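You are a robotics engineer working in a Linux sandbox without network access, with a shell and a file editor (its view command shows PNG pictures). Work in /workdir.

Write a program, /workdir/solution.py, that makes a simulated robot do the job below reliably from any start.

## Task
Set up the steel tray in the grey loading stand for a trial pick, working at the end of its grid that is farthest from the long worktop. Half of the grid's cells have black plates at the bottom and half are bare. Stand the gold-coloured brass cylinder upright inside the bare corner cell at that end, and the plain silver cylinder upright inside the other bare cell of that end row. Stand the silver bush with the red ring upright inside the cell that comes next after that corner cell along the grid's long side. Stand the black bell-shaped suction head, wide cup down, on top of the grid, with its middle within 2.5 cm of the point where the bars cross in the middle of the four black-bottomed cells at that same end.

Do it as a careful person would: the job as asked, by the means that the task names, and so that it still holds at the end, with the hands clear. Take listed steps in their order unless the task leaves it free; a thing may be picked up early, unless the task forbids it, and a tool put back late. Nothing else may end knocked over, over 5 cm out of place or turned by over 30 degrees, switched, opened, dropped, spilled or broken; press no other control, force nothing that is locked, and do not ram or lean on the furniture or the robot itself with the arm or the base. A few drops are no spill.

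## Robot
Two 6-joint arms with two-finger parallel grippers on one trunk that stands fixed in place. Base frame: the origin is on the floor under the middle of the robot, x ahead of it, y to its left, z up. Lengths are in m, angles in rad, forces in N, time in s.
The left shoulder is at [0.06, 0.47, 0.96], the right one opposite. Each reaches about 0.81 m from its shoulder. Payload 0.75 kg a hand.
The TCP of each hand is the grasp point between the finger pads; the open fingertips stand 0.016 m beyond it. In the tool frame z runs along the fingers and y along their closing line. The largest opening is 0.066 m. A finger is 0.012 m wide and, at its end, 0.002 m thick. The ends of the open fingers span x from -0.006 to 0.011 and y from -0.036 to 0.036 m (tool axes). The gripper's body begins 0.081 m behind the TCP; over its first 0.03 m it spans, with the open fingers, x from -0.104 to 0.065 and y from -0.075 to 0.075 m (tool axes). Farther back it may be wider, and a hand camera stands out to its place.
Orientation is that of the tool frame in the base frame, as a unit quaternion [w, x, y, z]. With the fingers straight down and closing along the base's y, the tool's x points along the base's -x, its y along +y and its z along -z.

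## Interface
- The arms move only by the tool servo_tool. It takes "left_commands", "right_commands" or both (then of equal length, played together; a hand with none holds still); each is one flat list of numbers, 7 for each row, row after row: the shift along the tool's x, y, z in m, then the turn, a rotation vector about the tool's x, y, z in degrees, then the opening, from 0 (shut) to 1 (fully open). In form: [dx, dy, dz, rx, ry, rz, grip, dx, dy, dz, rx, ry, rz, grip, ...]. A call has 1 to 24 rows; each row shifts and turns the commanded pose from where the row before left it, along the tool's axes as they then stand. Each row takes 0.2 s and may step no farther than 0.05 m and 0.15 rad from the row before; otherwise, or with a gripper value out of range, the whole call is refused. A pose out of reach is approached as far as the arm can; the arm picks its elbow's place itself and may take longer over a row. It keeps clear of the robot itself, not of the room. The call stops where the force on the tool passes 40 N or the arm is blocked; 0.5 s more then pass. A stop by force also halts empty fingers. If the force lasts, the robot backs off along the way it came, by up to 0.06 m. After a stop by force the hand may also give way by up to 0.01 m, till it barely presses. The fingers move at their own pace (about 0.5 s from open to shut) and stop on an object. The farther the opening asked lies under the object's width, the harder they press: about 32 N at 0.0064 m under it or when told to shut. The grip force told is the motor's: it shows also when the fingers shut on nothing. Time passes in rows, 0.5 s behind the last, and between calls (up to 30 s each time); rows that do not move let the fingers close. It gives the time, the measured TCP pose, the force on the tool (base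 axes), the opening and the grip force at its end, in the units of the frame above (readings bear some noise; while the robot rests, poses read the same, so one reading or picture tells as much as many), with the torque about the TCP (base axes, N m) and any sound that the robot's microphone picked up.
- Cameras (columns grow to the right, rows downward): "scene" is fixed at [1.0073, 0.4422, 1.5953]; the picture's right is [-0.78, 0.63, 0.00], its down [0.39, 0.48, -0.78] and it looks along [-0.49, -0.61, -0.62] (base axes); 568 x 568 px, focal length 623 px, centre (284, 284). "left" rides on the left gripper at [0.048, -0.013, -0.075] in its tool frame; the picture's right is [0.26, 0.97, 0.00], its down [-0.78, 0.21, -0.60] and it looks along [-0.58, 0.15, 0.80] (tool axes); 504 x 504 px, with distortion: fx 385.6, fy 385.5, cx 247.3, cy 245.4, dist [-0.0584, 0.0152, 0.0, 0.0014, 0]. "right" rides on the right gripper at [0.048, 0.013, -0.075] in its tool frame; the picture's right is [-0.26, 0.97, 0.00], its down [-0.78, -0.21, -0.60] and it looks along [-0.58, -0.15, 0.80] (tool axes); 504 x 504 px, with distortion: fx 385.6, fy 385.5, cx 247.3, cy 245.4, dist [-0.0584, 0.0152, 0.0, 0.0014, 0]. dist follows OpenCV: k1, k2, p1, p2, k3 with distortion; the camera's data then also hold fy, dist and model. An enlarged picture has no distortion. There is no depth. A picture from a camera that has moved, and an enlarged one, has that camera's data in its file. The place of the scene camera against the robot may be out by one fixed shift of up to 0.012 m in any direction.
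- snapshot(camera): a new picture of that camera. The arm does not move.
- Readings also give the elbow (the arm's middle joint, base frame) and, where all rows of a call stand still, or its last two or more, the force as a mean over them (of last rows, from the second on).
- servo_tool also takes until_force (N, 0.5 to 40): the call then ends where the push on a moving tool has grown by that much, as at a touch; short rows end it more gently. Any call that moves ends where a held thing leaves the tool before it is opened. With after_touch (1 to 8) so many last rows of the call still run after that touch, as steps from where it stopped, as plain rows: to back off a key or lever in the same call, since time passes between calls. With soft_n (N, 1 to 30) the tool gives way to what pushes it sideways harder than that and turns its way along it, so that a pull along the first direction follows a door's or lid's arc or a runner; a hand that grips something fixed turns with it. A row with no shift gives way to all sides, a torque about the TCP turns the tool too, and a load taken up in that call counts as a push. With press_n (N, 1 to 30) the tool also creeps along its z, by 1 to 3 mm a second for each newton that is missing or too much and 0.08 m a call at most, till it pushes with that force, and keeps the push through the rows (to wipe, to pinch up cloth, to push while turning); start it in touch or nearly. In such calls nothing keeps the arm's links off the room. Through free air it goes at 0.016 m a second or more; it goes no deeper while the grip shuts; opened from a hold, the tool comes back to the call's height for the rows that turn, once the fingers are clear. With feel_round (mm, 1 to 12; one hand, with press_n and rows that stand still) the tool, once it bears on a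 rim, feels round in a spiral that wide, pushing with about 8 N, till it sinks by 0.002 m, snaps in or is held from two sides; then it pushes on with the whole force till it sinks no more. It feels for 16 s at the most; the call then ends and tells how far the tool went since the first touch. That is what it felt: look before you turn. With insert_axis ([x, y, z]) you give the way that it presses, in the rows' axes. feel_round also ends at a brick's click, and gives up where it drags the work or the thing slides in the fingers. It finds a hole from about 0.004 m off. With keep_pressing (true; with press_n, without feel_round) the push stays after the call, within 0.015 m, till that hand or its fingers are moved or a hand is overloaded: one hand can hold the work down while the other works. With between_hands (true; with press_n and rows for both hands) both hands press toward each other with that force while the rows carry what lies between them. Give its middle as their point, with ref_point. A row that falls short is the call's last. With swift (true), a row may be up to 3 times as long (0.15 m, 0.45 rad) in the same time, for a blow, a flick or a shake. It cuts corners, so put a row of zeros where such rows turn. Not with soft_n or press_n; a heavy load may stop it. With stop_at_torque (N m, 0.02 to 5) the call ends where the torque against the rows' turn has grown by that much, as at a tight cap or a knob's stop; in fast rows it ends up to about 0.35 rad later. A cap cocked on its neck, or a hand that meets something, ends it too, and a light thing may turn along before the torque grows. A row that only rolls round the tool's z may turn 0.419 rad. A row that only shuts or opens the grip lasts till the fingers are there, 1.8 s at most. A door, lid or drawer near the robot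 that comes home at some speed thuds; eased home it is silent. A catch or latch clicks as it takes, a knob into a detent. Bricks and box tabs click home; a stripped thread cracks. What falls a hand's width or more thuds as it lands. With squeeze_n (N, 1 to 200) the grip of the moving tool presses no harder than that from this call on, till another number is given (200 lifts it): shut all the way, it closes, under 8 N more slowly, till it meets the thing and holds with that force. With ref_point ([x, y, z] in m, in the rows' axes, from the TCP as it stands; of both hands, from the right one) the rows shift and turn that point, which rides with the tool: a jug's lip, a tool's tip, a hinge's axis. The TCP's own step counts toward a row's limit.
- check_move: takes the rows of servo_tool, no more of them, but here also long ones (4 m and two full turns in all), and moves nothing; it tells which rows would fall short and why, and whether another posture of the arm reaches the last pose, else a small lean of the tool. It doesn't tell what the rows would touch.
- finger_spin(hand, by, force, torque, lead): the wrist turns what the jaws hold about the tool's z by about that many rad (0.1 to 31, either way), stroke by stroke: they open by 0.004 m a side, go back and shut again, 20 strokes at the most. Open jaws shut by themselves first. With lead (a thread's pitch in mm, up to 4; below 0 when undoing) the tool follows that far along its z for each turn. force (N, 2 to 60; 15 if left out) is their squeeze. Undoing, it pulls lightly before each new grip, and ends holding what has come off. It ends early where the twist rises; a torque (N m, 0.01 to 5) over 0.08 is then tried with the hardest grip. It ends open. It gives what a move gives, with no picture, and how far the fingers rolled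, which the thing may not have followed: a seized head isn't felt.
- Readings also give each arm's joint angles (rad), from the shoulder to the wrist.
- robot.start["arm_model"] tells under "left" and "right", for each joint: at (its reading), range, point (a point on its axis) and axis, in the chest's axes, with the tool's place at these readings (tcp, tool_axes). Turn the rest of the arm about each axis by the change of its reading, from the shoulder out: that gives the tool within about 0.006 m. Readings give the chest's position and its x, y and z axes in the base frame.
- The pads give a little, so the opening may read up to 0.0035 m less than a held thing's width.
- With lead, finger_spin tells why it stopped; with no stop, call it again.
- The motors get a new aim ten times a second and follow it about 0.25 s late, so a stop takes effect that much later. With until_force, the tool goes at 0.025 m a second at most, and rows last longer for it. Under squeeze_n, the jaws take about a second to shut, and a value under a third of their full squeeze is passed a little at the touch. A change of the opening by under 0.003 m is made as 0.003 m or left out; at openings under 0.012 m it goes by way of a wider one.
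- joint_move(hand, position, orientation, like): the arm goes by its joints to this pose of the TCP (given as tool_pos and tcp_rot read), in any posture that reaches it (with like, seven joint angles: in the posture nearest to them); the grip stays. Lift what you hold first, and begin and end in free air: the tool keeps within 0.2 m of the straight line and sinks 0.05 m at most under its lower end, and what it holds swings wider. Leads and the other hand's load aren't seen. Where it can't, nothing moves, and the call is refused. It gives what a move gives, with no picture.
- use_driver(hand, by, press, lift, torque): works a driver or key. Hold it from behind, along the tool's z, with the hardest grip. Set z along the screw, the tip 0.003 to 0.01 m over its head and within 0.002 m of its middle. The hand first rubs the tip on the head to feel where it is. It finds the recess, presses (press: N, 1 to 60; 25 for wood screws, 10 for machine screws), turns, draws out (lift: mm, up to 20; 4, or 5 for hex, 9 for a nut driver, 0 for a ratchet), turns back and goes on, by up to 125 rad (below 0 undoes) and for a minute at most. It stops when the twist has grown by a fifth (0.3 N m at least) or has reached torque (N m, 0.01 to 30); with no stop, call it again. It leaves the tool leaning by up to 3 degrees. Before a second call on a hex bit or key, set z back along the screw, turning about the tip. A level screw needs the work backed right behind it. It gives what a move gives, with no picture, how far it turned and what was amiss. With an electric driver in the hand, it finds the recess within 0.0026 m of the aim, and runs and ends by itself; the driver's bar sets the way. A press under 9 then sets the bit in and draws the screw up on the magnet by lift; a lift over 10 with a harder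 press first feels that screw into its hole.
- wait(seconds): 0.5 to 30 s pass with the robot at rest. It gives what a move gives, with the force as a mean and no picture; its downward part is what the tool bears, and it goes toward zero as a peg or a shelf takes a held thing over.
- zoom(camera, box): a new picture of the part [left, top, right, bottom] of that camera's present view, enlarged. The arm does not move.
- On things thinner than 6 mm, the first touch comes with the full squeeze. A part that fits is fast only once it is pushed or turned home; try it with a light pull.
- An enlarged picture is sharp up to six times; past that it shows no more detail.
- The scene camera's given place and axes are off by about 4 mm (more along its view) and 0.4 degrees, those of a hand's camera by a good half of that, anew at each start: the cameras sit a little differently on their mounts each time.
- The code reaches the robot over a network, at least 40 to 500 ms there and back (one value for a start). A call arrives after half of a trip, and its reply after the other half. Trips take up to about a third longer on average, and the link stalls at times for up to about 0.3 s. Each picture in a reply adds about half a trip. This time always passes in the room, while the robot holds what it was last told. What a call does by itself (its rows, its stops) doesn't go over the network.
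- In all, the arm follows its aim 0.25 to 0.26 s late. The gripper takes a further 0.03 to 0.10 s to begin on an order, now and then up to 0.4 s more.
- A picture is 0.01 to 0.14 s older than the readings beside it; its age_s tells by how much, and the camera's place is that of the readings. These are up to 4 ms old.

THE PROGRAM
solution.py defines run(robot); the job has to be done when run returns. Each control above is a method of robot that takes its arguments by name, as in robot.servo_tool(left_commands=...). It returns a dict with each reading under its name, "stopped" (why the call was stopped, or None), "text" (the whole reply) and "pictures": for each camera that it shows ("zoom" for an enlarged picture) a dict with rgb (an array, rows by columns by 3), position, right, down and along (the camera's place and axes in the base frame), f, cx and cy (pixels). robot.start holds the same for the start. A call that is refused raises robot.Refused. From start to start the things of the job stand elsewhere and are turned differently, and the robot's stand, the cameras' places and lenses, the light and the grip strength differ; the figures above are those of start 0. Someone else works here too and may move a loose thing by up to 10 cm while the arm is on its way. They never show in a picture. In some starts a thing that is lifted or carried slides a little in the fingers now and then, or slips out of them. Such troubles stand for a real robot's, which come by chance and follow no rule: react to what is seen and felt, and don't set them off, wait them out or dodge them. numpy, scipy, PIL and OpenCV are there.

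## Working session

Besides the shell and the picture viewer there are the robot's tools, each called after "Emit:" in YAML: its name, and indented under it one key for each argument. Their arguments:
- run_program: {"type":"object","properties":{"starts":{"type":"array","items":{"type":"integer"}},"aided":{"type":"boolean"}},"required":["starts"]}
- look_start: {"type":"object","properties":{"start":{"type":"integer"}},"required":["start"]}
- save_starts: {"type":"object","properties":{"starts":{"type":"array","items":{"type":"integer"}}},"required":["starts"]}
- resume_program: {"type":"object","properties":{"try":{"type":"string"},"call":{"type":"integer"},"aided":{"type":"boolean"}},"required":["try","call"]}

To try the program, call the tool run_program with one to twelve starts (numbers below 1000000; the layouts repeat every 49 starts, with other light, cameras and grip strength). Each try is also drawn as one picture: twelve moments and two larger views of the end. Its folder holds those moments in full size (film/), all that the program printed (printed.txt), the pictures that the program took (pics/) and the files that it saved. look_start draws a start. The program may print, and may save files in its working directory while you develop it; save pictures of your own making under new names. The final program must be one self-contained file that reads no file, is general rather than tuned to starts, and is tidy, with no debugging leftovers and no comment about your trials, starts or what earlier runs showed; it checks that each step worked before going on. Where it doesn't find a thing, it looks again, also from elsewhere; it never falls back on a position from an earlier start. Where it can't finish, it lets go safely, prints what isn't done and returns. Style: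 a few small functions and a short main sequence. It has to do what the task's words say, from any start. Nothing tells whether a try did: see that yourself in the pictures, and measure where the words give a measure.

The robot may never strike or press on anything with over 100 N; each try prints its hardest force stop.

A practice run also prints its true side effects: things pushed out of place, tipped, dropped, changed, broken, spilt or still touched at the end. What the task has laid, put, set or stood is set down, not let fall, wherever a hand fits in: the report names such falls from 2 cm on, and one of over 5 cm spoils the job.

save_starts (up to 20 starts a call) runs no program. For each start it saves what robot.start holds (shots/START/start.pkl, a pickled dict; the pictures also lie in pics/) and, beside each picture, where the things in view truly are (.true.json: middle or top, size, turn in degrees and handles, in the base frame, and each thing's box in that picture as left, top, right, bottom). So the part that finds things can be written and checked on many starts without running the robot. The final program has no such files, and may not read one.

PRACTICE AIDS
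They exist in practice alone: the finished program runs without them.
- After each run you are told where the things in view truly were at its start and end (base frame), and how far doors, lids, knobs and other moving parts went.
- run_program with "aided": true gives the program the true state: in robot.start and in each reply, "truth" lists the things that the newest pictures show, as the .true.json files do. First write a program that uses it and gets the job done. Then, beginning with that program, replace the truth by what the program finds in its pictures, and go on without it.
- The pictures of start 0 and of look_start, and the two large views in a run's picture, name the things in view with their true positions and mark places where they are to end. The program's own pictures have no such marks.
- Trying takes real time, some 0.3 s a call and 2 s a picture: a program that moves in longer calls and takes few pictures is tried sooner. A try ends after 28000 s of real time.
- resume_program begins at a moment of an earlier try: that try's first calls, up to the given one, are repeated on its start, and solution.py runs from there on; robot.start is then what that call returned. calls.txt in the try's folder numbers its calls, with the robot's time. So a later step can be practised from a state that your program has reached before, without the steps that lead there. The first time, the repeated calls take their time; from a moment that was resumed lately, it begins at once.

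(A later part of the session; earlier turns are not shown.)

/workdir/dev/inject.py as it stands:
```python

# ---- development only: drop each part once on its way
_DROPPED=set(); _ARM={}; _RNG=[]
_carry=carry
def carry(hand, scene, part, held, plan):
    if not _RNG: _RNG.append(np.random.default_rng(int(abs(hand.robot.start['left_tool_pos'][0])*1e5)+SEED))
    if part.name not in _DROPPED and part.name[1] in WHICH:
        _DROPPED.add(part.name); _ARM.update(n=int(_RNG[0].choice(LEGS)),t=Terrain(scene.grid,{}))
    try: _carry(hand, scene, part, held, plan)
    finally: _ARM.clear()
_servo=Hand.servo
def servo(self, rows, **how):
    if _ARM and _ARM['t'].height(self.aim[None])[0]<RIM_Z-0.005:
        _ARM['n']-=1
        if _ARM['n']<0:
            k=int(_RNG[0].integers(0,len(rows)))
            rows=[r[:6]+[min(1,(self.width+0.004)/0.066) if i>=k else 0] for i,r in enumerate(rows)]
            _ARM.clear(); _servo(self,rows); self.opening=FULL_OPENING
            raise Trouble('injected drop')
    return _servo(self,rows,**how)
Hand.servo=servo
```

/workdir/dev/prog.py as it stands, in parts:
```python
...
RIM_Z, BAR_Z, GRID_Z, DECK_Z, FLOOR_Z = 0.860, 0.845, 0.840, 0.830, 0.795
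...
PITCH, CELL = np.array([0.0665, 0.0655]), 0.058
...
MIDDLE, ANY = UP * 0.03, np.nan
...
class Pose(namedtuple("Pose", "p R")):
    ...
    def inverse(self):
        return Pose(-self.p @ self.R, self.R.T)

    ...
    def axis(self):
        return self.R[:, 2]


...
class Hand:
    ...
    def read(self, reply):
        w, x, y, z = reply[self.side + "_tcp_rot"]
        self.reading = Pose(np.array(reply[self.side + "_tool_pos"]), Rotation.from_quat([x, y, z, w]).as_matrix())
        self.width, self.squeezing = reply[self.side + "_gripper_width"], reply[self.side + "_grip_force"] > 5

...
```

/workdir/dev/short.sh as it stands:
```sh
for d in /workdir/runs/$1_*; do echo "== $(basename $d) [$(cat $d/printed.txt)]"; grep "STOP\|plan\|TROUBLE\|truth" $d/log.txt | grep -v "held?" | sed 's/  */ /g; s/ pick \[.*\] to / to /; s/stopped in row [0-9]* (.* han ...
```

```bash
cd /workdir; sed -n 420,800p dev/prog.py
```

```text
        shifts = middles[tiles == tile] - pose(MIDDLE)
        points, tangents = part_edges(part, pose.inverse()(view.camera.p), 0.004)
        normal = view.trace(pose(points), tangents @ pose.R.T)[1]
        shape = view.support(view.project(pose(points) + shifts[:, None]), normal, slack).mean(1)
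        merit[tiles == tile, k] = shape * (0.3 + 0.7 * colour_match(view, part, pose, shifts))
    enough = 0.6 * merit.max()
    for _ in range(4):
        i, k = np.unravel_index(merit.argmax(), merit.shape)
        if merit[i, k] >= enough:
            yield posed(middles[i], axes[k])
        merit[np.ix_(np.linalg.norm(middles - middles[i], axis=1) < 0.025, axes @ axes[k] > 0.85)] = 0


def shows_its_button(view, pose):
    """The suction head's two ends look alike, but for the bright button: is that seen where this pose has it?"""
    eye = pose.inverse()(view.camera.p)
    end = lattice((-0.002, 0.002), (-0.002, 0.002), [0.0635 if eye[2] > 0 else 0])
    return (view.rgb[view.pixel(view.project(pose(end)))].max() > 90) == (eye[2] > 0)


def foot_ring(view, pose, radius):
    """How clearly (0 to 1) a cylinder's foot ends in an edge of that radius."""
    points, tangents = part_edges(BRASS._replace(rings=((radius, 0.0004),)), pose.inverse()(view.camera.p), 0.0007)
    points, tangents = points[tangents[:, 2] == 0], tangents[tangents[:, 2] == 0]
    if not len(points):
        return 0.0
    uv, normal = view.trace(pose(points), tangents @ pose.R.T)
    weight = ((view.project(pose(points * [1.05, 1.05, 1])) - uv) * normal).sum(1) ** 2
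    probe = view.project(pose(points + UP * np.linspace(-0.0015, 0.0015, 13)[:, None, None])).astype(np.float32)
    power = cv2.remap(view.strength, probe[..., 0], probe[..., 1], cv2.INTER_LINEAR)
    aligned = np.cos(view.angle[view.pixel(probe)] - np.arctan2(normal[:, 1], normal[:, 0])) ** 8
    return np.average(aligned * power / (power + 4), 1, weight + 1e-9).max()


def lip_at_foot(view, pose):
    """The brass cylinder has a thin lip round its foot. Above 0 if it shows there rather than at this pose's top."""
    pose, match = fit_part(view, BRASS, pose, 0.005)
    foot, top = (foot_ring(view, p, LIP_RADIUS) - foot_ring(view, p, END_RADIUS) for p in (pose, flipped(pose)))
    LOG('lip', foot, top, match, pose.axis.round(2))
    return (foot - top) * (match > BRASS.match)


def recognise_fallen(view, part, near):
    """Finds the part near that point, whichever way it lies."""
    z = np.linspace(1, -1, 500)[:275 if part.profile == CYLINDER else None]
    bearing = np.arange(len(z)) * np.pi * (3 - np.sqrt(5))
    axes = np.c_[np.sqrt(1 - z * z) * np.cos(bearing), np.sqrt(1 - z * z) * np.sin(bearing), z]
    middles = near + lattice(*[np.arange(-0.026, 0.027, 0.002)] * 2, [0]) @ view.camera.R.T
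    found = [recognise(view, part, guess, 0.008) for guess in spot(view, part, middles, axes)]
    found += [recognise(view, part, sighting.pose, 0.012) for sighting in found]
    return surest(sighting for sighting in found if part.profile != BELL or shows_its_button(view, sighting.pose))


# ---------------------------------------------------------------- the scene camera

class Scene:
    """The fixed camera. It finds the grid first, which also tells how far its own height is off."""

    def __init__(self, robot):
        self.robot, self.shift = robot, np.zeros(3)
        self.refresh()
        self.grid = self.find_grid()
        self.stand, self.before = Terrain(self.grid, {}), self.whole
        self.poses, self.misses = {}, defaultdict(list)

    def view(self, picture):
        return View(picture, upright(self.shift) @ camera_pose(picture))

    def refresh(self):
        self.whole = self.view(self.robot.snapshot(camera="scene")["pictures"]["scene"])

    def zoom(self, point, radius):
        size = self.whole.size[0]
        half = radius * self.whole.picture["f"] / np.linalg.norm(point - self.whole.camera.p)
        half = int(np.clip(half, size / 12, size / 2))
        u, v = np.clip(self.whole.project(point), half, size - half).astype(int).tolist()
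        reply = self.robot.zoom(camera="scene", box=[u - half, v - half, u + half, v + half])
        return self.view(reply["pictures"]["zoom"])

    def likeliest_tray(self, places, R):
        """The place at which black plates show best under one half of a bright grid, and how well (-1 to 1)."""
        view = self.whole
        darkest = cv2.blur(cv2.erode(np.log(view.rgb.max(2) + 10), np.ones((7, 7))), (5, 5))
        top = lattice(np.arange(-0.24, 0.25, 0.02), np.arange(-0.16, 0.17, 0.02), [0])
        eye = ((view.camera.p - places) @ R)[:, None]
        bottom = (top + (top - eye) * (GRID_Z - PLATE_Z) / eye[..., 2:])[..., :2]
        black = (np.abs(top[:, :2]) < [3, 2] * PITCH - 0.004).all(-1)
        black = black & (np.abs(bottom - [0, 1] * PITCH) < [3, 1] * PITCH).all(-1)
        uv = view.project(places[:, None] + top @ R.T)
        shown = view.inside(uv)
        a, b = (unit(shown * (q - (q * shown).sum(1, keepdims=True) / (shown.sum(1, keepdims=True) + 1e-6)))
                for q in (-darkest[view.pixel(uv)], black))
        likeness = (a * b).sum(1) * (shown.mean(1) > 0.6)
        return likeness.max(), Pose(places[likeness.argmax()], R)

    def find_grid(self):
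        places = lattice(np.arange(0.4, 1.0, 0.012), np.arange(-0.4, 0.4, 0.012), [GRID_Z])
        neighbours = lattice([-1, 0, 1], [-1, 0, 1], [0]) * [*PITCH, 0]
        for radius in (0.2, 0.16, 0.25):
            turns = turn(np.outer(np.radians(np.arange(-20, 21, 5)), UP))
            grid = max((self.likeliest_tray(places, R) for R in turns), key=lambda found: found[0])[1]
            view = self.zoom(grid(np.array([-0.06, 0, 0])), radius)
            grid, match = fit(view, grid_edges(view, grid), grid, [0.015, 0.015, 0.004, 0, 0, 0.05], grid.p, 20000)
            grid = self.likeliest_tray(grid(neighbours), grid.R)[1]
            LOG('scene grid', grid.p, match)
            self.shift += UP * (GRID_Z - grid.p[2]) * (match > MATCH)
            self.refresh()
            if match > MATCH:
                return Pose(level(grid.p) + UP * GRID_Z, grid.R)
        raise Trouble("the grid was not found")

    def grid_height(self, point):
        """How high that point of the grid seems to lie now."""
        view = self.zoom(point, 0.16)
        seen = fit(view, grid_edges(view, self.grid), self.grid, [0.003, 0.003, 0.012, 0.04, 0.04, 0.005], point)[0]
        down = view.camera.R[:, 1]
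        LOG('grid height', (seen @ self.grid.inverse())(point) - point, ((seen @ self.grid.inverse())(point) - point) @ down / down[2])
        return point[2] + ((seen @ self.grid.inverse())(point) - point) @ down / down[2]

    def places(self, step):
        """Where the middle of a part can be on the stand."""
        places = self.grid(lattice(np.arange(-0.45, 0.25, step), np.arange(-0.34, 0.34, step), [0]))
        return level(places) + np.outer(self.stand.height(places), UP) + MIDDLE

    def rim_places(self):
        places = self.places(0.002)
        return places[places[:, 2] > RIM_Z + 0.01] * [1, 1, 0] + UP * RIM_Z + MIDDLE

    def inspect(self, part, guess):
        return recognise(self.zoom(guess(MIDDLE), 0.07), part, guess, (0.005, 0.005, 0))

    def where_it_was(self, part):
        return [self.inspect(part, self.poses[part])] if part in self.poses else []

    def on_the_rim(self, part):
        return [self.inspect(part, guess) for guess in spot(self.whole, part, self.rim_places())]

    def where_it_changed(self, part):
        change = np.abs(np.sqrt(self.whole.rgb + 8) - np.sqrt(self.before.rgb + 8)).max(2)
        places = self.places(0.005)
        uv = self.whole.project(places)
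        merit = cv2.GaussianBlur(np.clip(change - 0.3, 0, 1), (0, 0), 8)[self.whole.pixel(uv)] * self.whole.inside(uv)
        for _ in range(8):
            near = places[merit.argmax()]
            if merit.max() > 0.4:
                LOG('change', near, merit.max())
                yield recognise_fallen(self.zoom(near, 0.07), part, near)
            merit[np.linalg.norm((places - near) * [1, 1, 2], axis=1) < 0.05] = 0

    def toppled_there(self, part):
        for near in [self.poses[part](MIDDLE)] if part in self.poses else []:
            yield recognise_fallen(self.zoom(near, 0.07), part, near)

    def find(self, part, searches):
        """Tries these searches till one is sure of the part; notes its pose, and tells whether it was found."""
        best = surest([])
        for search in searches:
            if best.sure < part.match + 0.08:
                best = surest([best, *(self.weighed(part, *seen) for seen in search(part) if seen.pose)])
        if best.sure > part.match:
            self.poses[part] = self.right_way_up(part, best.pose)
        return best.sure > part.match

    def weighed(self, part, sure, pose):
        """A sighting counts less inside the stand, and not at all in another part or where two picks have missed."""
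        def near(other):
            return np.linalg.norm(other(MIDDLE) - pose(MIDDLE)) < 0.027

        solid = pose(part_solid(part, 0.005))
        buried = (solid[:, 2] < self.stand.height(solid) - 0.008).mean()
        taken = any(near(there) for other, there in self.poses.items() if other is not part)
        misses = sum(near(there) and abs(there.axis @ pose.axis) > 0.9 for there in self.misses[part])
        return Sighting(sure * (1 - 2 * buried) * (not taken and misses < 2), pose)

    def right_way_up(self, part, pose):
        """A cylinder's outline has like ends. Its top is the end that was so before, or the one that fell forward."""
        before = self.poses.get(part, pose)
        top = 4 * level(before.axis) + UP + 0.4 * unit(level(pose(MIDDLE) - before(MIDDLE)))
        return flipped(pose) if part.profile == CYLINDER and pose.axis @ top < 0 else pose

    def resting(self, part, eye):
        """The part's pose; but if it lies and seems a little sunk into the stand, it is that much nearer to the eye."""
        pose = self.poses[part]
        sunk = -self.stand.gap(pose(np.outer(np.linspace(0, 0.03, 7), UP)) - UP * part.profile[0][0])
        ray = eye - pose(MIDDLE)
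        return Pose(pose.p + sunk * ray / ray[2], pose.R) if abs(pose.axis[2]) < 0.3 and 0 < sunk < 0.011 else pose

    def terrain(self, without):
        return Terrain(self.grid, {part: pose for part, pose in self.poses.items() if part is not without})

    def goal(self, part):
        return upright(self.grid(np.array([*PITCH * part.goal, part.goal_z - GRID_Z])))

    def in_place(self, part):
        pose = self.poses.get(part)
        return bool(pose) and pose.axis[2] > 0.99 and np.abs(pose.p - self.goal(part).p).max() < 0.014


# ---------------------------------------------------------------- an arm

class Hand:
    """One arm with its camera. Its poses are the motors' readings, put right by what the camera saw of the grid."""

    def __init__(self, robot, side):
        self.robot, self.side, self.opening, self.stretch = robot, side, FULL_OPENING, STRETCH
        self.shoulder = np.add(robot.start["chest position"], robot.start["arm_model"][side]["point"][1])
        self.mount_error = upright([0, 0, 0])
        self.forget()
        self.read(robot.start)
        self.command = self.reading
        self.mount = self.reading.inverse() @ camera_pose(robot.start["pictures"][side])

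    def forget(self):
        """Goes by the bare readings till the grid has been looked at anew."""
        self.offset, self.twist, self.surveyed = np.zeros(3), np.eye(3), False

    def read(self, reply):
        w, x, y, z = reply[self.side + "_tcp_rot"]
        self.reading = Pose(np.array(reply[self.side + "_tool_pos"]), Rotation.from_quat([x, y, z, w]).as_matrix())
        self.width, self.squeezing = reply[self.side + "_gripper_width"], reply[self.side + "_grip_force"] > 5

    @property
    def pose(self):
        return Pose(self.reading.p + self.offset, self.reading.R @ self.twist)

    @property
    def aim(self):
        return self.command.p + self.offset

    def outward(self, point):
        return unit(level(point - self.shoulder))

    def distance(self, point):
        return np.linalg.norm(level(point - self.shoulder), axis=-1)

    def leaning(self, point, tilt):
        out = self.outward(point)
        return tool_axes(np.arctan2(out[..., 1], out[..., 0]), tilt)

    def effort(self, p, R, stretch=STRETCH):
        """What these tool poses cost: their turn from the easiest posture, and the wrist's reach beyond `stretch`.

        The wrist can neither be straight nor bend over backward, nor roll all the way round.
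        """
        fingers = R @ self.twist[2]
        wrist = p - self.offset - WRIST_TO_TCP * fingers - self.shoulder
        reach = np.linalg.norm(wrist, axis=-1)
        forearm_slope = np.arcsin(wrist[..., 2] / reach) - np.arccos(np.minimum(reach / ARM_LENGTH, 1))
        ahead, down = (fingers * unit(level(wrist))).sum(-1), -fingers[..., 2]
        bent = ahead * np.sin(forearm_slope) + down * np.cos(forearm_slope)
        straight = ahead * np.cos(forearm_slope) - down * np.sin(forearm_slope)
        angle = np.arccos(np.clip(((self.leaning(p, EASY_TILT) * R).sum((-2, -1)) - 1) / 2, -1, 1))
        barred = (reach > 0.595) | (angle > 2.3) | (down < 0.35)
        barred |= (bent < 0.12) | (straight > 0.965) | (straight < -0.4)
        return angle + 40 * np.maximum(reach - stretch, 0) + 12 * np.maximum(0.8 - down, 0) ** 2 + IMPOSSIBLE * barred

    def posture(self, point, tilt=EASY_TILT, stretch=STRETCH):
        """The tool's axes at that point, leaning outward as nearly by `tilt` as the arm can."""
        tilts = np.radians(np.arange(10, 65))
        R = self.leaning(point, tilts)
        return R[np.argmin(self.effort(point, R, stretch) + 2 * np.abs(tilts - tilt))]

    def servo(self, rows, **how):
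        """Plays the rows; tells whether the arm could follow them all."""
        reply = self.robot.servo_tool(**{self.side + "_commands": np.ravel(rows).tolist()}, **how)
        self.read(reply)
        if reply["stopped"] or "out of reach" in reply["text"]:
            LOG('SHORT', [line for line in reply["text"].split("\n") if "out of reach" in line])
            self.command = self.reading
        if reply["stopped"]:
            self.stretch = SHORT_STRETCH if "force" in reply["stopped"] else self.stretch
            raise Trouble(reply["stopped"])
        return "out of reach" not in reply["text"]

    def move(self, p, R=None, opening=None, step=0.03):
        """Moves the aim along a straight line. The soft arm comes to rest up to a centimetre or two off it."""
        start = self.command
        self.command = Pose(p - self.offset, start.R if R is None else R @ self.twist.T)
        self.opening = self.opening if opening is None else min(opening, FULL_OPENING)
        shift, spin = self.command.p - start.p, spin_between(start.R, self.command.R)
        n = int(max(np.linalg.norm(shift) / step, np.linalg.norm(spin) / 0.11)) + 1
        rows = [[*shift @ start.R @ turn(spin * i / n) / n, *np.degrees(spin / n), self.opening / FULL_OPENING]
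                for i in range(n)]
        return all(self.servo(rows[first:first + 24]) for first in range(0, n, 24))

    def shift(self, by, **how):
        self.move(self.aim + by, **how)

    def grip(self, opening):
        self.move(self.aim, opening=opening)

    def rise(self, z):
        """Goes straight up till the tool is at least that high, leaning outward as far as spares the elbow."""
        if self.pose.p[2] < z:
            top, leans = level(self.aim) + UP * (z + 0.012), np.radians(np.arange(20))
            R = turn(np.outer(leans, np.cross(self.outward(top), UP))) @ self.command.R @ self.twist
            self.move(top + 0.002 * self.outward(top), R[np.argmin(self.effort(top, R) + 2 * leans)], step=0.012)
        for _ in range(3):
            if self.pose.p[2] < z - 0.004:
                self.shift(UP * (z - self.pose.p[2]), step=0.012)

    def touch_down(self, steps):
        """Sinks till the tool lags behind its aim, because what it holds has met the ground; then eases off."""
        lag = self.pose.p[2] - self.aim[2]
        for _ in range(steps):
            self.shift(-UP * 0.004)
            LOG('touch', self.pose.p, self.pose.p[2] - self.aim[2])
            if self.pose.p[2] - self.aim[2] > lag + 0.0045:
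                break
        self.move(level(self.aim) + UP * (self.pose.p[2] - lag - 0.002))

    def park(self):
        spot = self.shoulder * [1, 0.9, 1] + [0.21, 0, 0.11]
        R = self.leaning(spot, 0.2)
        self.rise(RIM_Z + 0.11 + 0.03 * np.linalg.norm(spin_between(self.pose.R, self.posture(self.pose.p))))
        if not self.move(spot, R, FULL_OPENING, step=0.04):
            x, y, z, w = Rotation.from_matrix(R).as_quat().tolist()
            self.read(self.robot.joint_move(hand=self.side, position=spot.tolist(), orientation=[w, x, y, z]))
            self.command = Pose(spot, R)
        # Drawn in and empty, the arm follows closely. If it seems not to, the robot has moved its aim by itself.
        if np.linalg.norm(spin_between(self.command.R, self.reading.R)) > 0.04:
            LOG('RESYNC')
            self.command = self.reading

    def look(self):
        picture = self.robot.snapshot(camera=self.side)["pictures"][self.side]
        self.reading = camera_pose(picture) @ self.mount.inverse()
        return View(picture, self.pose @ self.mount_error @ self.mount)

    def find_fingers(self, view):
        """Learns from the open fingers in the picture how the camera really sits on the hand."""
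        seen, match = fit(view, finger_edges(self.width), self.pose, [0.003] * 6, self.pose.p)
        LOG('fingers', (self.pose.inverse() @ seen).p, match)
        if match > MATCH:
            self.mount_error = seen.inverse() @ self.pose @ self.mount_error
            view.camera = self.pose @ self.mount_error @ self.mount
        return match > MATCH

    def find_grid(self, view, grid, doubt, covers=()):
        """Learns from the grid in the picture where the hand really is."""
        behind = np.array([[0.03, 0.04, -0.06], [-0.015, 0.03, -0.06]])
        fingers = [self.pose(np.vstack([corners, (behind + [0, self.width / 2, 0]) * [1, side, 1]]))
                   for side, corners in zip((-1, 1), finger_corners(self.width))]
        edges = grid_edges(view, grid, [*fingers, *covers])
        seen, match = fit(view, edges, grid, [doubt] * 3 + [5 * doubt] * 3, self.pose.p, int(5e8 * doubt ** 2))
        LOG('first', match, len(edges[0]))
        if match < MATCH or len(edges[0]) < 120:
            return False
        # A bar's two edges look alike, so that fit may be off by a bar's width.
        shifts = lattice((-1, 0, 1), (-1, 0, 1), [0]) * [*PITCH - CELL, 0]
        fits = [fit(view, edges, seen @ upright(d), [0.0015] * 3 + [0.008] * 3, self.pose.p, 600) for d in shifts]
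        seen = max(fits, key=lambda found: found[1])[0]
        true = grid @ seen.inverse() @ self.pose
        LOG('grid', true.p - self.pose.p, np.degrees(spin_between(self.pose.R, true.R)).round(1), max(f[1] for f in fits), len(edges[0]))
        self.offset, self.twist = true.p - self.reading.p, self.reading.R.T @ true.R
        view.camera = self.pose @ self.mount_error @ self.mount
        return True

    def hover(self, point, back=0.09, height=0.15):
        """Looks at a point from above and behind."""
        spot = level(point) - back * self.outward(point) + UP * (max(point[2] - 0.03, GRID_Z) + height)
        self.move(spot + UP * 0.025, self.posture(spot + UP * 0.03), FULL_OPENING)
        self.move(spot)
        return self.look()


# ---------------------------------------------------------------- looking with the hands

def survey(hand, scene):
    """Looks at the grid with the empty hand, to learn how far its readings are off."""
    goal = scene.goal(next(part for part in PARTS if part.side == hand.side))
    for back, height in ((0.09, 0.15), (0.13, 0.18), (0.06, 0.13)):
        if not hand.surveyed:
            view = hand.hover(goal.p, back, height)
            hand.surveyed = hand.find_fingers(view) and hand.find_grid(view, scene.grid, 0.01)
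    if not hand.surveyed:
        raise Trouble("the hand's camera did not find the grid")


def along_the_rim(hand, scene, part):
    """Looks for a part along the hand's side of the rim."""
```

```bash
cd /workdir; sed -n 800,1175p dev/prog.py; cp dev/final_v10.py solution.py
```

```text
    """Looks for a part along the hand's side of the rim."""
    survey(hand, scene)
    places = scene.rim_places()
    for x, y in ((-0.38, 0.02), (-0.38, 0.2), (-0.22, 0.27), (-0.04, 0.27)):
        middle = scene.grid(np.array([x, np.copysign(y, hand.shoulder[1]), 0.05]))
        view = hand.hover(middle, 0.16, 0.17)
        near = places[np.linalg.norm(places - middle, axis=1) < 0.13]
        yield surest(recognise(view, part, guess, (0.005, 0.005, 0.003)) for guess in spot(view, part, near))
    hand.park()


def close_view(hand, scene, part):
    """A picture from close by of the place where the part was last."""
    survey(hand, scene)
    view = hand.hover(scene.poses[part](MIDDLE), 0.1, 0.12)
    hand.find_grid(view, scene.grid, 0.005)
    return view


def from_above(hand, scene, part):
    """Looks for a part that has been set in its place, where another part may hide it from the scene camera."""
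    if scene.in_place(part):
        yield recognise(close_view(hand, scene, part), part, scene.poses[part], (0.005, 0.005, 0.002))
        hand.park()


def find_part(hand, scene, part):
    """Looks for a part where it is likeliest, then all over the stand, then with the hand; tells if it was seen."""
    searches = ((scene.where_it_was, partial(from_above, hand, scene), scene.on_the_rim),
                (scene.where_it_changed, scene.toppled_there), (partial(along_the_rim, hand, scene),))
    if any(scene.find(part, group) for group in searches):
        return True
    return bool(scene.misses.pop(part, None)) and find_part(hand, scene, part)


def find_parts(hands, scene, parts):
    """Looks for these parts anew, and gives those that were seen."""
    scene.refresh()
    seen = [part for part in parts if find_part(hands[part.side], scene, part)]
    if seen == parts:
        scene.before = scene.whole
    return seen


def examine(hand, scene, part):
    """Measures a part that is not standing on the rim from close by, and which way round the brass cylinder lies."""
    middle = scene.poses[part](MIDDLE)
    from_afar, view = scene.zoom(middle, 0.07), close_view(hand, scene, part)
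    deeper = middle + 0.03 * unit(middle - from_afar.camera.p)
    scene.find(part, [lambda _: [recognise_fallen(view, part, near) for near in (middle, deeper)]])
    pose = scene.poses[part]
    if part is BRASS and abs(pose.axis[2]) < 0.8 and lip_at_foot(from_afar, pose) + lip_at_foot(view, pose) < 0:
        scene.poses[part] = flipped(pose)
    scene.poses[part] = scene.resting(part, view.camera.p)
    LOG('resting', scene.poses[part](MIDDLE) - pose(MIDDLE))


def sight(hand, part, guess, doubt):
    """The part's pose as the hand's camera sees it."""
    pose, match = fit_part(hand.look(), part, guess, doubt)
    LOG('sight', part.name, pose(MIDDLE) - guess(MIDDLE), np.degrees(np.cross(guess.axis, pose.axis)).round(1), match)
    if match < MATCH:
        raise Trouble("it is not where it was expected")
    return pose


# ---------------------------------------------------------------- planning a move

# A grip: which point of the pads lies at which height on the part, the fingers' opening before it, and the angles that
# it allows between the fingers and the part's downward direction. A plan takes a part to `target` in one grip.
Grip = namedtuple("Grip", "pad height width opening angles cost")
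Plan = namedtuple("Plan", "cost grip angle start pick_axes target place_axes")


def grips(part, pad):
    foot, top = 2 * part.profile[0][0], 2 * part.profile[-1][0]
    from_above, from_below = np.radians(np.arange(-94, 95, 2)), np.radians(np.arange(90, 271, 4))
    yield Grip(pad, part.grip, top, min(top + 0.02, FULL_OPENING), from_above, 0.0)
    yield Grip(pad, part.grip + 0.005, top, top + 0.009, from_above, 0.6)
    yield Grip(pad, 0.008, foot, foot + 0.01, from_below, 0.0)
    if part.profile == CYLINDER:
        yield Grip(pad, 0.054, top, top + 0.008, from_below, 0.8)


def easiest_postures(hand, terrain, grip, opening, middle, frame, tilts):
    """For each of the grip's angles, the cheapest way round to hold a part there: cost, tool's axes, part's axis."""
    angles, headings = lattice(np.arange(len(tilts)), np.radians(np.arange(0, 360, 10))).T
    angles = angles.astype(int)
    R = frame @ tool_axes(headings, tilts[angles])
    axis = -(R * np.c_[np.sin(grip.angles), 0 * tilts, np.cos(grip.angles)][angles, None]).sum(-1)
    p = middle + (grip.height - MIDDLE[2]) * axis - R @ grip.pad
    cost = np.max([hand.effort(p + d, R, hand.stretch) for d in (0, UP * 0.035, 0.06 * R @ BACK + UP * 0.02)], 0)
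    free = cost < IMPOSSIBLE
    solid, closing = (points @ R[free].transpose(0, 2, 1) + p[free, None]
                      for points in (gripper_solid(opening), finger_solid(*np.linspace(grip.width, opening, 4))))
    swept = np.hstack([solid + d * R[free, None] @ BACK for d in (0, 0.012, 0.025, 0.05)])
    gap = terrain.gap(swept)
    cost[free] += 60 * np.maximum(0.003 - gap, 0) + IMPOSSIBLE * (gap < -0.003) + 25 * terrain.crowding(swept)
    cost[free] += 200 * np.clip(-terrain.gap(closing), 0, 0.015)
    cost += 3 * np.abs(axis @ hand.outward(middle))
    best = cost.reshape(len(tilts), -1).argmin(1) + np.arange(len(tilts)) * 36
    return cost[best], R[best], axis[best]


def best_plan(hand, terrain, part, pose, pad, feet, lying, slack):
    """The cheapest way to take the part and to stand it, or lay it, on one of these places."""
    plans = []
    for grip in grips(part, pad):
        taking, pick_axes, _ = easiest_postures(hand, terrain, grip, grip.opening, pose(MIDDLE), pose.R, grip.angles)
        tilts = grip.angles - lying * np.sign(np.sin(grip.angles)) * np.pi / 2
        for foot in feet if taking.min() < IMPOSSIBLE else ():
            middle, opening = foot + (UP * part.profile[0][0] if lying else MIDDLE), loose(grip.width) - 0.003
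            putting, place_axes, axis = easiest_postures(hand, terrain, grip, opening, middle, np.eye(3), tilts)
            awkward = putting > putting.min() + slack
            total = taking + putting + IMPOSSIBLE * awkward + grip.cost + 2 * np.linalg.norm(middle - pose.p)
            k = total.argmin()
            target = posed(middle, axis[k])
            plans.append(Plan(total[k], grip, grip.angles[k], pose, pick_axes[k], target, place_axes[k]))
    return min(plans, key=lambda plan: plan.cost, default=None)


def plan_move(hand, owner, scene, part):
    """Plans to put the part in its place; failing that, to stand it or lay it on the rim within its owner's reach."""
    terrain, pose = scene.terrain(without=part), scene.poses[part]
    rim = scene.grid(np.vstack([lattice([-0.385], np.arange(-0.24, 0.25, 0.06), [RIM_Z - GRID_Z]),
                                lattice(np.arange(-0.34, -0.1, 0.05), (-0.27, 0.27), [RIM_Z - GRID_Z])]))
    free = np.maximum(terrain.height(rim, 0.03), terrain.height(rim, 0.06)) < RIM_Z + 0.01
    rim = rim[free & (np.abs(owner.distance(rim) - 0.48) < 0.12)]
    aims = (([scene.goal(part).p], False, 1), (rim, False, 6), (rim, True, 6))[hand is not owner:]
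    for pad, aim in itertools.product((PAD, TIP), aims):
        plan = best_plan(hand, terrain, part, pose, pad, *aim)
        if plan and plan.cost < IMPOSSIBLE:
            LOG('plan', plan.cost, 'TIP' * (pad is TIP), plan.grip.height, np.degrees(plan.angle), 'pick', plan.pick_axes[:, 2].round(2), plan.pick_axes[:, 0].round(2), 'to', plan.target.p, plan.target.axis.round(2), plan.place_axes[:, 2].round(2))
            return plan
    raise Trouble("the fingers cannot get at it")


def plan_route(hand, scene, terrain, part, start, end):
    """Places some 5 cm apart, on a way that keeps off the stand's open corners and the other parts."""
    def sampled(corners):
        legs = [np.linspace(a, b, int(np.linalg.norm(b - a) / 0.005) + 2)[1:] for a, b in zip(corners, corners[1:])]
        return np.vstack([corners[0], *legs])

    def cost(points):
        x, y, _ = scene.grid.inverse()(points).T
        near_hole = np.clip(1 - (x + 0.285 - 0.55 * (np.abs(y) - 0.07)) / 0.08, 0, 1)
        near_hole *= (x > RIM_X - 0.025) & (np.abs(y) > 0.07) & (np.abs(y) < RIM_Y + 0.025)
        blocked = terrain.height(points, part.profile[0][0] + 0.012) > RIM_Z + 0.005
        ground = terrain.height(points)
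        hard_to_reach = 2 * (ground < DECK_Z) + (ground < RIM_Z) * np.clip(100 * (hand.distance(points) - 0.6), 0, 6)
        return (1 + 6 * near_hole + 15 * blocked + hard_to_reach).sum()

    gates = scene.grid(np.array([(x, np.copysign(y, hand.shoulder[1]), 0) for x, y in GATES]))
    vias = [via for n in range(3) for via in itertools.permutations(gates, n)]
    points = min((sampled(level(np.array([start, *via, end]))) for via in vias), key=cost)
    return points[np.linspace(0, len(points) - 1, max(len(points) // 11, 1) + 2).astype(int)]


# ---------------------------------------------------------------- the steps of a move

def pick(hand, part, plan):
    """Takes the part, and gives its pose in the tool's frame."""
    pose, R, pad, hold = plan.start, plan.pick_axes, plan.grip.pad, UP * plan.grip.height
    hand.move(pose(hold) + R @ (0.07 * BACK - pad) + UP * 0.06, R, plan.grip.opening)
    hand.move(pose(hold) + R @ (0.045 * BACK - pad), R, step=0.02)
    pose = sight(hand, part, pose, 0.01)
    R = align(plan.start.axis, pose.axis) @ R
    for _ in range(4):
        hand.shift(pose(hold) + R @ (0.022 * BACK - pad) - hand.pose.p, R=R, step=0.015)
        before, pose = pose, sight(hand, part, pose, 0.004)
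        if np.linalg.norm(pose(hold) - before(hold)) < 0.006:
            break
    for allowed in (0.0015, 0.0015, 0.0015, 0.003, 0.003, 0.004, 0.004):
        miss = pose(hold) - hand.pose(pad)
        if np.linalg.norm(miss) > allowed:
            hand.shift(miss, step=0.01)
    LOG('miss', pose(hold) - hand.pose(pad))
    hand.grip(0)
    if abs(hand.width - plan.grip.width) > 0.006:
        raise Trouble("the fingers did not close on it")
    held = hand.pose.inverse() @ sight(hand, part, pose, 0.004)
    LOG('held', held(hold) - pad, hand.width)
    if np.linalg.norm(held(hold) - pad) > 0.008:
        raise Trouble("the grip is askew")
    return held


def thread(hand, held, point):
    """Brings the held part's middle onto the upright through that point, and along it to the point, in small steps."""
    for _ in range(12):
        miss = point - hand.pose(held(MIDDLE))
        if np.linalg.norm(miss) > 0.0025:
            hand.shift(level(miss) + UP * np.clip(miss[2], -0.005, 0.005), step=0.005)
            LOG('centre', hand.pose(held(MIDDLE)) - point)


def draw_out(hand, scene, part, held):
    """Rights a part that is down in a cell and draws it up through the cell's middle, seeing that the grid stays."""
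    pose = hand.pose @ held
    cell = scene.grid(np.r_[(scene.grid.inverse()(pose(MIDDLE))[:2] // PITCH + 0.5) * PITCH, 0])
    before = scene.grid_height(cell)
    for height in (0.008, 0.038):
        held = line_up(hand, scene, part, held, posed(cell, UP * np.sign(pose.axis[2])))
        thread(hand, held, cell + UP * height)
    if scene.grid_height(cell) > before + 0.01:
        thread(hand, held, cell)
        raise Trouble("it is caught under the bars")


def lift(hand, part, held):
    """Lifts the part off the ground, sees that it comes along, and gives its pose in the tool's frame."""
    hand.rise(hand.pose.p[2] + 0.018)
    now = hand.pose.inverse() @ sight(hand, part, hand.pose @ held, 0.008)
    if np.linalg.norm(now(MIDDLE) - held(MIDDLE)) > 0.007:
        raise Trouble("it slides in the fingers")
    return now


def carry(hand, scene, part, held, plan):
    """Brings the part over its target, low above the stand, and turns it on the way as it is to be set down."""
    terrain = scene.terrain(without=part)
    route = plan_route(hand, scene, terrain, part, hand.pose(held(MIDDLE)), plan.target(MIDDLE))
    tilt = np.clip(plan.angle, EASY_TILT, 2 * EASY_TILT)
    turns = [hand.pose.R, *[hand.posture(place + UP * (RIM_Z + 0.075), tilt, SHORT_STRETCH) for place in route[1:-1]],
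             align(plan.place_axes @ held.axis, plan.target.axis) @ plan.place_axes]
    stops = [Pose(place - level(R @ held(MIDDLE)), R) for place, R in zip(route, turns)]
    solid = np.vstack([held(part_solid(part, 0.005)), gripper_solid(hand.width)])

    def safe_height(a, b):
        spin = spin_between(a.R, b.R)
        swept = np.vstack([Pose(a.p + t * (b.p - a.p), a.R @ turn(t * spin))(solid) for t in np.linspace(0, 1, 12)])
        return 0.02 + 0.012 * max(np.linalg.norm(spin) - 0.3, 0) - terrain.gap(swept, 0.012)

    legs = [safe_height(a, b) for a, b in zip(stops, stops[1:])]
    hand.rise(legs[0])
    for stop, height in zip(stops[1:], np.maximum(legs, [*legs[1:], 0])):
        by = stop.p + UP * height - hand.pose.p
        # Friction holds the arm well below its aim while it rises or draws in, and lets go when it reaches outward.
        sag = hand.aim[2] - hand.pose.p[2]
        reaching = by @ hand.outward(stop.p) > 0.005 and by[2] < 0.01
        coming_sag = min(sag, 0.01) if reaching else max(sag, 0.036 * hand.distance(stop.p))
        hand.shift(by + UP * max(coming_sag - sag, -0.022), R=stop.R, step=0.016)
        LOG('carry', hand.pose.p - stop.p - UP * height, stop.p + UP * height, hand.pose.p[2] - hand.aim[2])


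def line_up(hand, scene, part, held, target):
    """Measures how the part now sits in the fingers and where the hand is, and turns the part as its target asks."""
    view = hand.look()
    pose, match = fit_part(view, part, hand.pose @ held, 0.01)
    LOG('inhand', (hand.pose.inverse() @ pose)(MIDDLE) - held(MIDDLE), np.degrees(np.cross(pose.axis, (hand.pose @ held).axis)).round(1), match)
    if match < MATCH:
        raise Trouble("it is not seen in the fingers")
    held = hand.pose.inverse() @ pose
    hand.find_grid(view, scene.grid, 0.005, [pose(part_solid(part, 0.005))])
    axis = hand.pose.R @ held.axis
    LOG('lean', np.degrees(np.cross(axis, target.axis)).round(1))
    if axis @ target.axis < np.cos(0.05 if part.profile == BELL else 0.08):
        hand.shift(UP * 0.005, R=align(axis, target.axis) @ hand.command.R @ hand.twist)
    return held


def set_down(hand, scene, part, held, target):
    """Lowers the part onto its target till it rests there, and lets go."""
    for _ in range(3):
        held = line_up(hand, scene, part, held, target)
        drop = hand.pose(held(MIDDLE))[2] - target(MIDDLE)[2]
        for height in np.arange(0.005, drop - 0.003, 0.012)[::-1]:
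            miss = target(MIDDLE) + UP * height - hand.pose(held(MIDDLE))
            if miss[2] < -0.03:
                break
            hand.shift(miss, step=0.008)
            LOG('down', hand.pose(held(MIDDLE)) - target(MIDDLE), height, hand.pose.p[2] - hand.aim[2])
        else:
            hand.touch_down(10)
        if hand.pose(held(MIDDLE))[2] < target(MIDDLE)[2] + 0.022:
            return let_go(hand)
        hand.rise(hand.pose.p[2] + 0.02)
    raise Trouble("something is in its way")


def let_go(hand):
    hand.grip(loose(hand.width))
    hand.rise(hand.pose.p[2] + 0.035)
    if hand.squeezing:
        raise Trouble("it clings to the fingers")


def deliver(hand, scene, part, held, plan):
    """Carries the part to its target and sets it down; after a hitch it goes on, if the part is still held."""
    for tries_left in (3, 2, 1, 0):
        try:
            pose = hand.pose @ held
            if pose.axis @ plan.target.axis < 0.98 or np.linalg.norm(level(pose.p - plan.target.p)) > 0.016:
                carry(hand, scene, part, held, plan)
            return set_down(hand, scene, part, held, plan.target)
        except Trouble as trouble:
            LOG('TROUBLE (held?)', str(trouble), hand.width)
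            if not tries_left or hand.opening > 0 or abs(hand.width - plan.grip.width) > 0.004:
                raise


def move_part(hands, scene, part):
    """Takes the part one move nearer to its place; tells whether it has been set down there."""
    owner, pose = hands[part.side], scene.poses[part]
    hand = min(hands.values(), key=lambda h: min(h.distance(pose.p), 1) * (h is not owner or h.distance(pose.p) > 0.72))
    survey(hand, scene)
    if pose.axis[2] < 0.99 or pose.p[2] < RIM_Z - 0.005:
        examine(hand, scene, part)
    scene.misses[part].append(pose)
    plan = plan_move(hand, owner, scene, part)
    held = pick(hand, part, plan)
    scene.misses[part].clear()
    scene.refresh()
    for other in [other for other in scene.poses if other is not part and not scene.in_place(other)]:
        scene.find(other, [scene.where_it_was, scene.on_the_rim])
    if hand.pose(held(MIDDLE))[2] < GRID_Z + 0.002 + 0.01 * abs(plan.start.axis[2]):
        draw_out(hand, scene, part, held)
    deliver(hand, scene, part, lift(hand, part, held), plan)
    scene.poses[part] = plan.target
    hand.park()
    return scene.in_place(part)


def back_off(hand):
    """Sets down whatever the hand still holds, and parks it."""
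    for _ in range(3):
        try:
            if hand.opening == 0 or hand.squeezing:
                hand.grip(0)
                if hand.width > 0.015:
                    hand.move(level(hand.aim) + UP * hand.pose.p[2], step=0.008)
                    hand.touch_down(35)
                hand.grip(loose(hand.width) if hand.width > 0.015 else FULL_OPENING)
            return hand.park()
        except (Trouble, hand.robot.Refused):
            continue


def work(hands, scene):
    """Checks all parts and moves the first that is not in its place, over and over. Gives those that are done.

    A part that got into its place by a mishap is set there anew, unless it has been gone for three times already.
    """
    done, tries, wanted = set(), Counter(), list(PARTS)
    for _ in range(len(PARTS) * TRIES):
        try:
            seen = find_parts(hands, scene, wanted)
            done = {part for part in seen if scene.in_place(part) and (part in done or tries[part] >= 3)}
            part = next((part for part in wanted if part not in done), None)
            if not part:
                break
            tries[part] += 1 if part in seen else TRIES // 3
            if tries[part] >= TRIES:
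                wanted.remove(part)
            elif part in seen and move_part(hands, scene, part):
                done.add(part)
        except (Trouble, scene.robot.Refused) as trouble:
            LOG('TROUBLE', str(trouble))
            for hand in hands.values():
                back_off(hand)
                hand.forget()
    return done


def run(robot):
    hands = {side: Hand(robot, side) for side in ("left", "right")}
    for hand in hands.values():
        back_off(hand)
    try:
        done = work(hands, Scene(robot))
    except Trouble as trouble:
        print("Stopped:", trouble)
        done = set()
    for part in PARTS:
        if part not in done:
            print("Not done: the", part.name, "is not in its place")
```

```bash
cd /workdir; python - <<'E'
s=open('dev/prog.py').read()
old='''    def in_place(self, part):
        pose = self.poses.get(part)
'''
new='''    def down_in_a_cell(self, pose):
        middle = self.grid.inverse()(pose(MIDDLE))
        return (np.abs(middle[:2]) < [3, 2] * PITCH).all() and middle[2] < 0.002 + 0.01 * abs(pose.axis[2])

    def in_place(self, part):
        pose = self.poses.get(part)
'''
assert s.count(old)==1
s=s.replace(old,new)
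old='''    if hand.pose(held(MIDDLE))[2] < GRID_Z + 0.002 + 0.01 * abs(plan.start.axis[2]):
'''
new='''    if scene.down_in_a_cell(hand.pose @ held):
'''
assert s.count(old)==1
s=s.replace(old,new)
open('dev/prog.py','w').write(s)
E
cp dev/prog.py dev/prog_v12.py; cat dev/build.sh; sh dev/build.sh ie 11 "[0,0,0,1]"; wc -l solution.py
```

```text
cd /workdir
if [ -n "$1" ]; then (cat dev/prog.py; echo "WHICH='$1'; SEED=${2:-0}; LEGS=${3:-[0,0,0,1,1,2]}"; cat dev/inject.py dev/wrap.py) > solution.py
else cat dev/prog.py dev/wrap.py > solution.py; fi
1233 solution.py
```

Emit:
run_program:
  starts: [15,44,8]
  aided: true

```text
start 15: the program ran to its end; ended at 620 s after 319 calls; force stops 0; side effects: none; picture: runs/070_start15/film.png
truly, at the start (base frame, m): red-ringed short bush middle [0.412, -0.344, 0.889], turned 24.0 degrees; second outer open grid cell top [0.599, -0.148, 0.795], turned 90.0 degrees; aluminium blank middle [0.673, -0.342, 0.89], turned -39.0 degrees; first inner open grid cell top [0.532, -0.083, 0.795], turned 90.0 degrees; brass blank middle [0.351, -0.311, 0.89], turned -3.0 degrees; first outer open grid cell top [0.532, -0.148, 0.795], turned 90.0 degrees; suction head middle [0.526, 0.215, 0.89], turned -24.0 degrees; steel cell grid middle [0.698, -0.052, 0.817], turned 90.0 degrees; vent button middle [0.526, 0.215, 0.922], slid to -0.0 (shut 0.0, open 0.003); black nest plate middle [0.599, 0.013, 0.8], turned 90.0 degrees
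truly, at the end (base frame, m): red-ringed short bush middle [0.601, -0.148, 0.824], turned 19.0 degrees; second outer open grid cell top [0.599, -0.148, 0.795], turned 90.0 degrees; aluminium blank middle [0.534, -0.081, 0.825], turned -12.0 degrees; brass blank middle [0.532, -0.146, 0.825], turned -2.0 degrees; first outer open grid cell top [0.532, -0.148, 0.795], turned 90.0 degrees; suction head middle [0.568, 0.014, 0.87], turned -33.0 degrees; steel cell grid middle [0.698, -0.051, 0.817], turned 90.0 degrees
truly, parts that move: vent button slides from 0 (shut) to 3 (open) mm: -0 at the start, -0 to -0 on the way, -0 at the end; sliding carrier plate slides from 0 (shut) to 240 (open) mm: 0 at the start, 0 to 0 on the way, 0 at the end; gauge carriage slides from 0 (shut) to 85 (open) mm: 0 at the start, 0 to 0 on the way, 0 at the end

start 44: the program ran to its end; ended at 391 s after 289 calls; force stops 0; side effects: none; picture: runs/070_start44/film.png
truly, at the start (base frame, m): red-ringed short bush middle [0.504, -0.296, 0.889], turned -82.0 degrees; second outer open grid cell top [0.599, -0.098, 0.795], turned 90.0 degrees; aluminium blank middle [0.675, -0.291, 0.89], turned -33.0 degrees; brass blank middle [0.393, -0.284, 0.89], turned -134.0 degrees; first outer open grid cell top [0.532, -0.098, 0.795], turned 90.0 degrees; suction head middle [0.563, 0.244, 0.89], turned -5.0 degrees; steel cell grid middle [0.698, -0.002, 0.817], turned 90.0 degrees; vent button middle [0.563, 0.244, 0.922], slid to -0.0 (shut 0.0, open 0.003); black nest plate middle [0.599, 0.063, 0.8], turned 90.0 degrees
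truly, at the end (base frame, m): red-ringed short bush middle [0.602, -0.097, 0.824], turned -58.0 degrees; second outer open grid cell top [0.599, -0.098, 0.795], turned 90.0 degrees; aluminium blank middle [0.535, -0.033, 0.825], turned -7.0 degrees; brass blank middle [0.535, -0.097, 0.825], turned -124.0 degrees; suction head middle [0.569, 0.063, 0.87], turned -26.0 degrees; steel cell grid middle [0.698, -0.001, 0.817], turned 90.0 degrees
truly, parts that move: vent button slides from 0 (shut) to 3 (open) mm: -0 at the start, -0 to -0 on the way, -0 at the end; sliding carrier plate slides from 0 (shut) to 240 (open) mm: 0 at the start, 0 to 0 on the way, 0 at the end

start 8: the program ran to its end; ended at 824 s after 392 calls; force stops 0; side effects: none; picture: runs/070_start8/film.png
truly, at the start (base frame, m): red-ringed short bush middle [0.506, -0.277, 0.889], turned -166.0 degrees; second outer open grid cell top [0.649, -0.098, 0.795], turned 90.0 degrees; aluminium blank middle [0.592, -0.279, 0.89], turned 145.0 degrees; brass blank middle [0.366, -0.221, 0.89], turned -16.0 degrees; suction head middle [0.551, 0.279, 0.89], turned 166.0 degrees; steel cell grid middle [0.748, -0.002, 0.817], turned 90.0 degrees; vent button middle [0.551, 0.279, 0.922], slid to -0.0 (shut 0.0, open 0.003)
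truly, at the end (base frame, m): red-ringed short bush middle [0.649, -0.096, 0.824], turned -179.0 degrees; second outer open grid cell top [0.649, -0.098, 0.795], turned 90.0 degrees; aluminium blank middle [0.575, -0.04, 0.825], turned 150.0 degrees; brass blank middle [0.58, -0.103, 0.825], turned -17.0 degrees; suction head middle [0.617, 0.063, 0.87], turned 167.0 degrees; steel cell grid middle [0.747, -0.002, 0.817], turned 90.0 degrees
truly, parts that move: vent button slides from 0 (shut) to 3 (open) mm: -0 at the start, -0 to -0 on the way, -0 at the end; sliding carrier plate slides from 0 (shut) to 240 (open) mm: 0 at the start, 0 to 0 on the way, 0 at the end
```

```bash
cd /workdir; sh dev/short.sh 070 | cut -c1-170 | head -70; sh dev/build.sh u 21
```

```text
== 070_start15 []
#79 truth aluminium [0.598, -0.268, 0.877] 120
#105 plan 6.939 TIP 0.055 -46 to [ 0.504 -0.331 0.86 ]
#195 truth red-ringe [0.351, -0.334, 0.889] 0
#196 TROUBLE it is not where it was expected
#227 truth red-ringe [0.575, -0.303, 0.889] 0
== 070_start44 []
#82 truth aluminium [0.575, -0.24, 0.89] 0
#110 truth aluminium [0.574, -0.238, 0.9] 1
#112 TROUBLE it slides in the fingers
#192 truth red-ringe [0.574, -0.185, 0.859] 6
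== 070_start8 []
#87 truth aluminium [0.604, -0.173, 0.852] 78
#112 plan 5.439 0.05 94 to [ 0.418 -0.296 0.878] [-0.5 0.87 0. ]
#164 plan 3.433 0.05 50 to [ 0.576 -0.032 0.795]
#236 truth red-ringe [0.638, -0.177, 0.847] 90
#259 plan 6.444 TIP 0.0515 -94 to [ 0.492 -0.242 0.877] [ 0.34 -
#307 plan 3.413 0.0515 44 to [ 0.642 -0.098 0.795]
```

Emit:
run_program:
  starts: [5,22,37]
  aided: true

```text
start 5: the program ran to its end; ended at 1336 s after 536 calls; force stops 1, the hardest at 40 N; side effects: none; picture: runs/071_start5/film.png
truly, at the start (base frame, m): red-ringed short bush middle [0.498, -0.204, 0.889], turned 114.0 degrees; second outer open grid cell top [0.599, -0.048, 0.795], turned 90.0 degrees; aluminium blank middle [0.672, -0.218, 0.89], turned -152.0 degrees; first inner open grid cell top [0.532, 0.017, 0.795], turned 90.0 degrees; brass blank middle [0.412, -0.212, 0.89], turned 7.0 degrees; first outer open grid cell top [0.532, -0.048, 0.795], turned 90.0 degrees; suction head middle [0.558, 0.336, 0.89], turned -120.0 degrees; steel cell grid middle [0.698, 0.048, 0.817], turned 90.0 degrees; vent button middle [0.558, 0.336, 0.922], slid to -0.0 (shut 0.0, open 0.003); black nest plate middle [0.599, 0.113, 0.8], turned 90.0 degrees
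truly, at the end (base frame, m): red-ringed short bush middle [0.59, -0.036, 0.824], turned -152.0 degrees; second outer open grid cell top [0.599, -0.048, 0.795], turned 90.0 degrees; aluminium blank middle [0.533, 0.024, 0.825], turned -122.0 degrees; first inner open grid cell top [0.532, 0.017, 0.795], turned 90.0 degrees; brass blank middle [0.532, -0.047, 0.825], turned 14.0 degrees; suction head middle [0.566, 0.117, 0.87], turned 109.0 degrees; steel cell grid middle [0.696, 0.051, 0.817], turned 90.0 degrees
truly, parts that move: vent button slides from 0 (shut) to 3 (open) mm: -0 at the start, -0 to -0 on the way, -0 at the end; sliding carrier plate slides from 0 (shut) to 240 (open) mm: 0 at the start, 0 to 0.1 on the way, 0 at the end

start 22: the program ran to its end; ended at 645 s after 289 calls; force stops 0; side effects: none; picture: runs/071_start22/film.png
truly, at the start (base frame, m): red-ringed short bush middle [0.559, -0.247, 0.889], turned 73.0 degrees; aluminium blank middle [0.642, -0.242, 0.89], turned 151.0 degrees; first inner open grid cell top [0.532, -0.033, 0.795], turned 90.0 degrees; brass blank middle [0.343, -0.249, 0.89], turned 146.0 degrees; first outer open grid cell top [0.532, -0.098, 0.795], turned 90.0 degrees; suction head middle [0.402, 0.26, 0.89], turned -95.0 degrees; steel cell grid middle [0.698, -0.002, 0.817], turned 90.0 degrees; black nest plate middle [0.599, 0.063, 0.8], turned 90.0 degrees
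truly, at the end (base frame, m): red-ringed short bush middle [0.603, -0.1, 0.824], turned 84.0 degrees; second outer open grid cell top [0.599, -0.098, 0.795], turned 90.0 degrees; aluminium blank middle [0.537, -0.034, 0.825], turned 172.0 degrees; first inner open grid cell top [0.532, -0.033, 0.795], turned 90.0 degrees; brass blank middle [0.534, -0.098, 0.825], turned 147.0 degrees; first outer open grid cell top [0.532, -0.098, 0.795], turned 90.0 degrees; suction head middle [0.569, 0.059, 0.87], turned -104.0 degrees; steel cell grid middle [0.698, -0.001, 0.817], turned 90.0 degrees
truly, parts that move: vent button slides from 0 (shut) to 3 (open) mm: -0 at the start, -0 to -0 on the way, -0 at the end; sliding carrier plate slides from 0 (shut) to 240 (open) mm: 0 at the start, 0 to 0 on the way, 0 at the end

start 37: the program ran to its end; ended at 1167 s after 439 calls; force stops 6, the hardest at 40 N; side effects: suction head tipped; grid was pushed out of place; picture: runs/071_start37/film.png
truly, at the start (base frame, m): red-ringed short bush middle [0.347, -0.309, 0.889], turned 86.0 degrees; second outer open grid cell top [0.599, -0.148, 0.795], turned 90.0 degrees; aluminium blank middle [0.569, -0.339, 0.89], turned 125.0 degrees; first inner open grid cell top [0.532, -0.083, 0.795], turned 90.0 degrees; brass blank middle [0.328, -0.232, 0.89], turned -144.0 degrees; first outer open grid cell top [0.532, -0.148, 0.795], turned 90.0 degrees; suction head middle [0.553, 0.207, 0.89], turned -68.0 degrees; steel cell grid middle [0.698, -0.052, 0.817], turned 90.0 degrees; vent button middle [0.553, 0.207, 0.922], slid to -0.0 (shut 0.0, open 0.003); black nest plate middle [0.599, 0.013, 0.8], turned 90.0 degrees
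truly, at the end (base frame, m): red-ringed short bush middle [0.604, -0.142, 0.824], turned 90.0 degrees; aluminium blank middle [0.535, -0.079, 0.825], turned 155.0 degrees; brass blank middle [0.54, -0.14, 0.825], turned -144.0 degrees; first outer open grid cell top [0.533, -0.146, 0.795], turned 90.0 degrees; suction head middle [0.605, 0.058, 0.835], turned 87.0 degrees; steel cell grid middle [0.691, -0.013, 0.844], turned 94.0 degrees
truly, parts that move: vent button slides from 0 (shut) to 3 (open) mm: -0 at the start, -0 to -0 on the way, -0 at the end; sliding carrier plate slides from 0 (shut) to 240 (open) mm: 0 at the start, 0 to 0.4 on the way, 0.2 at the end
Not done: the suction head is not in its place
```

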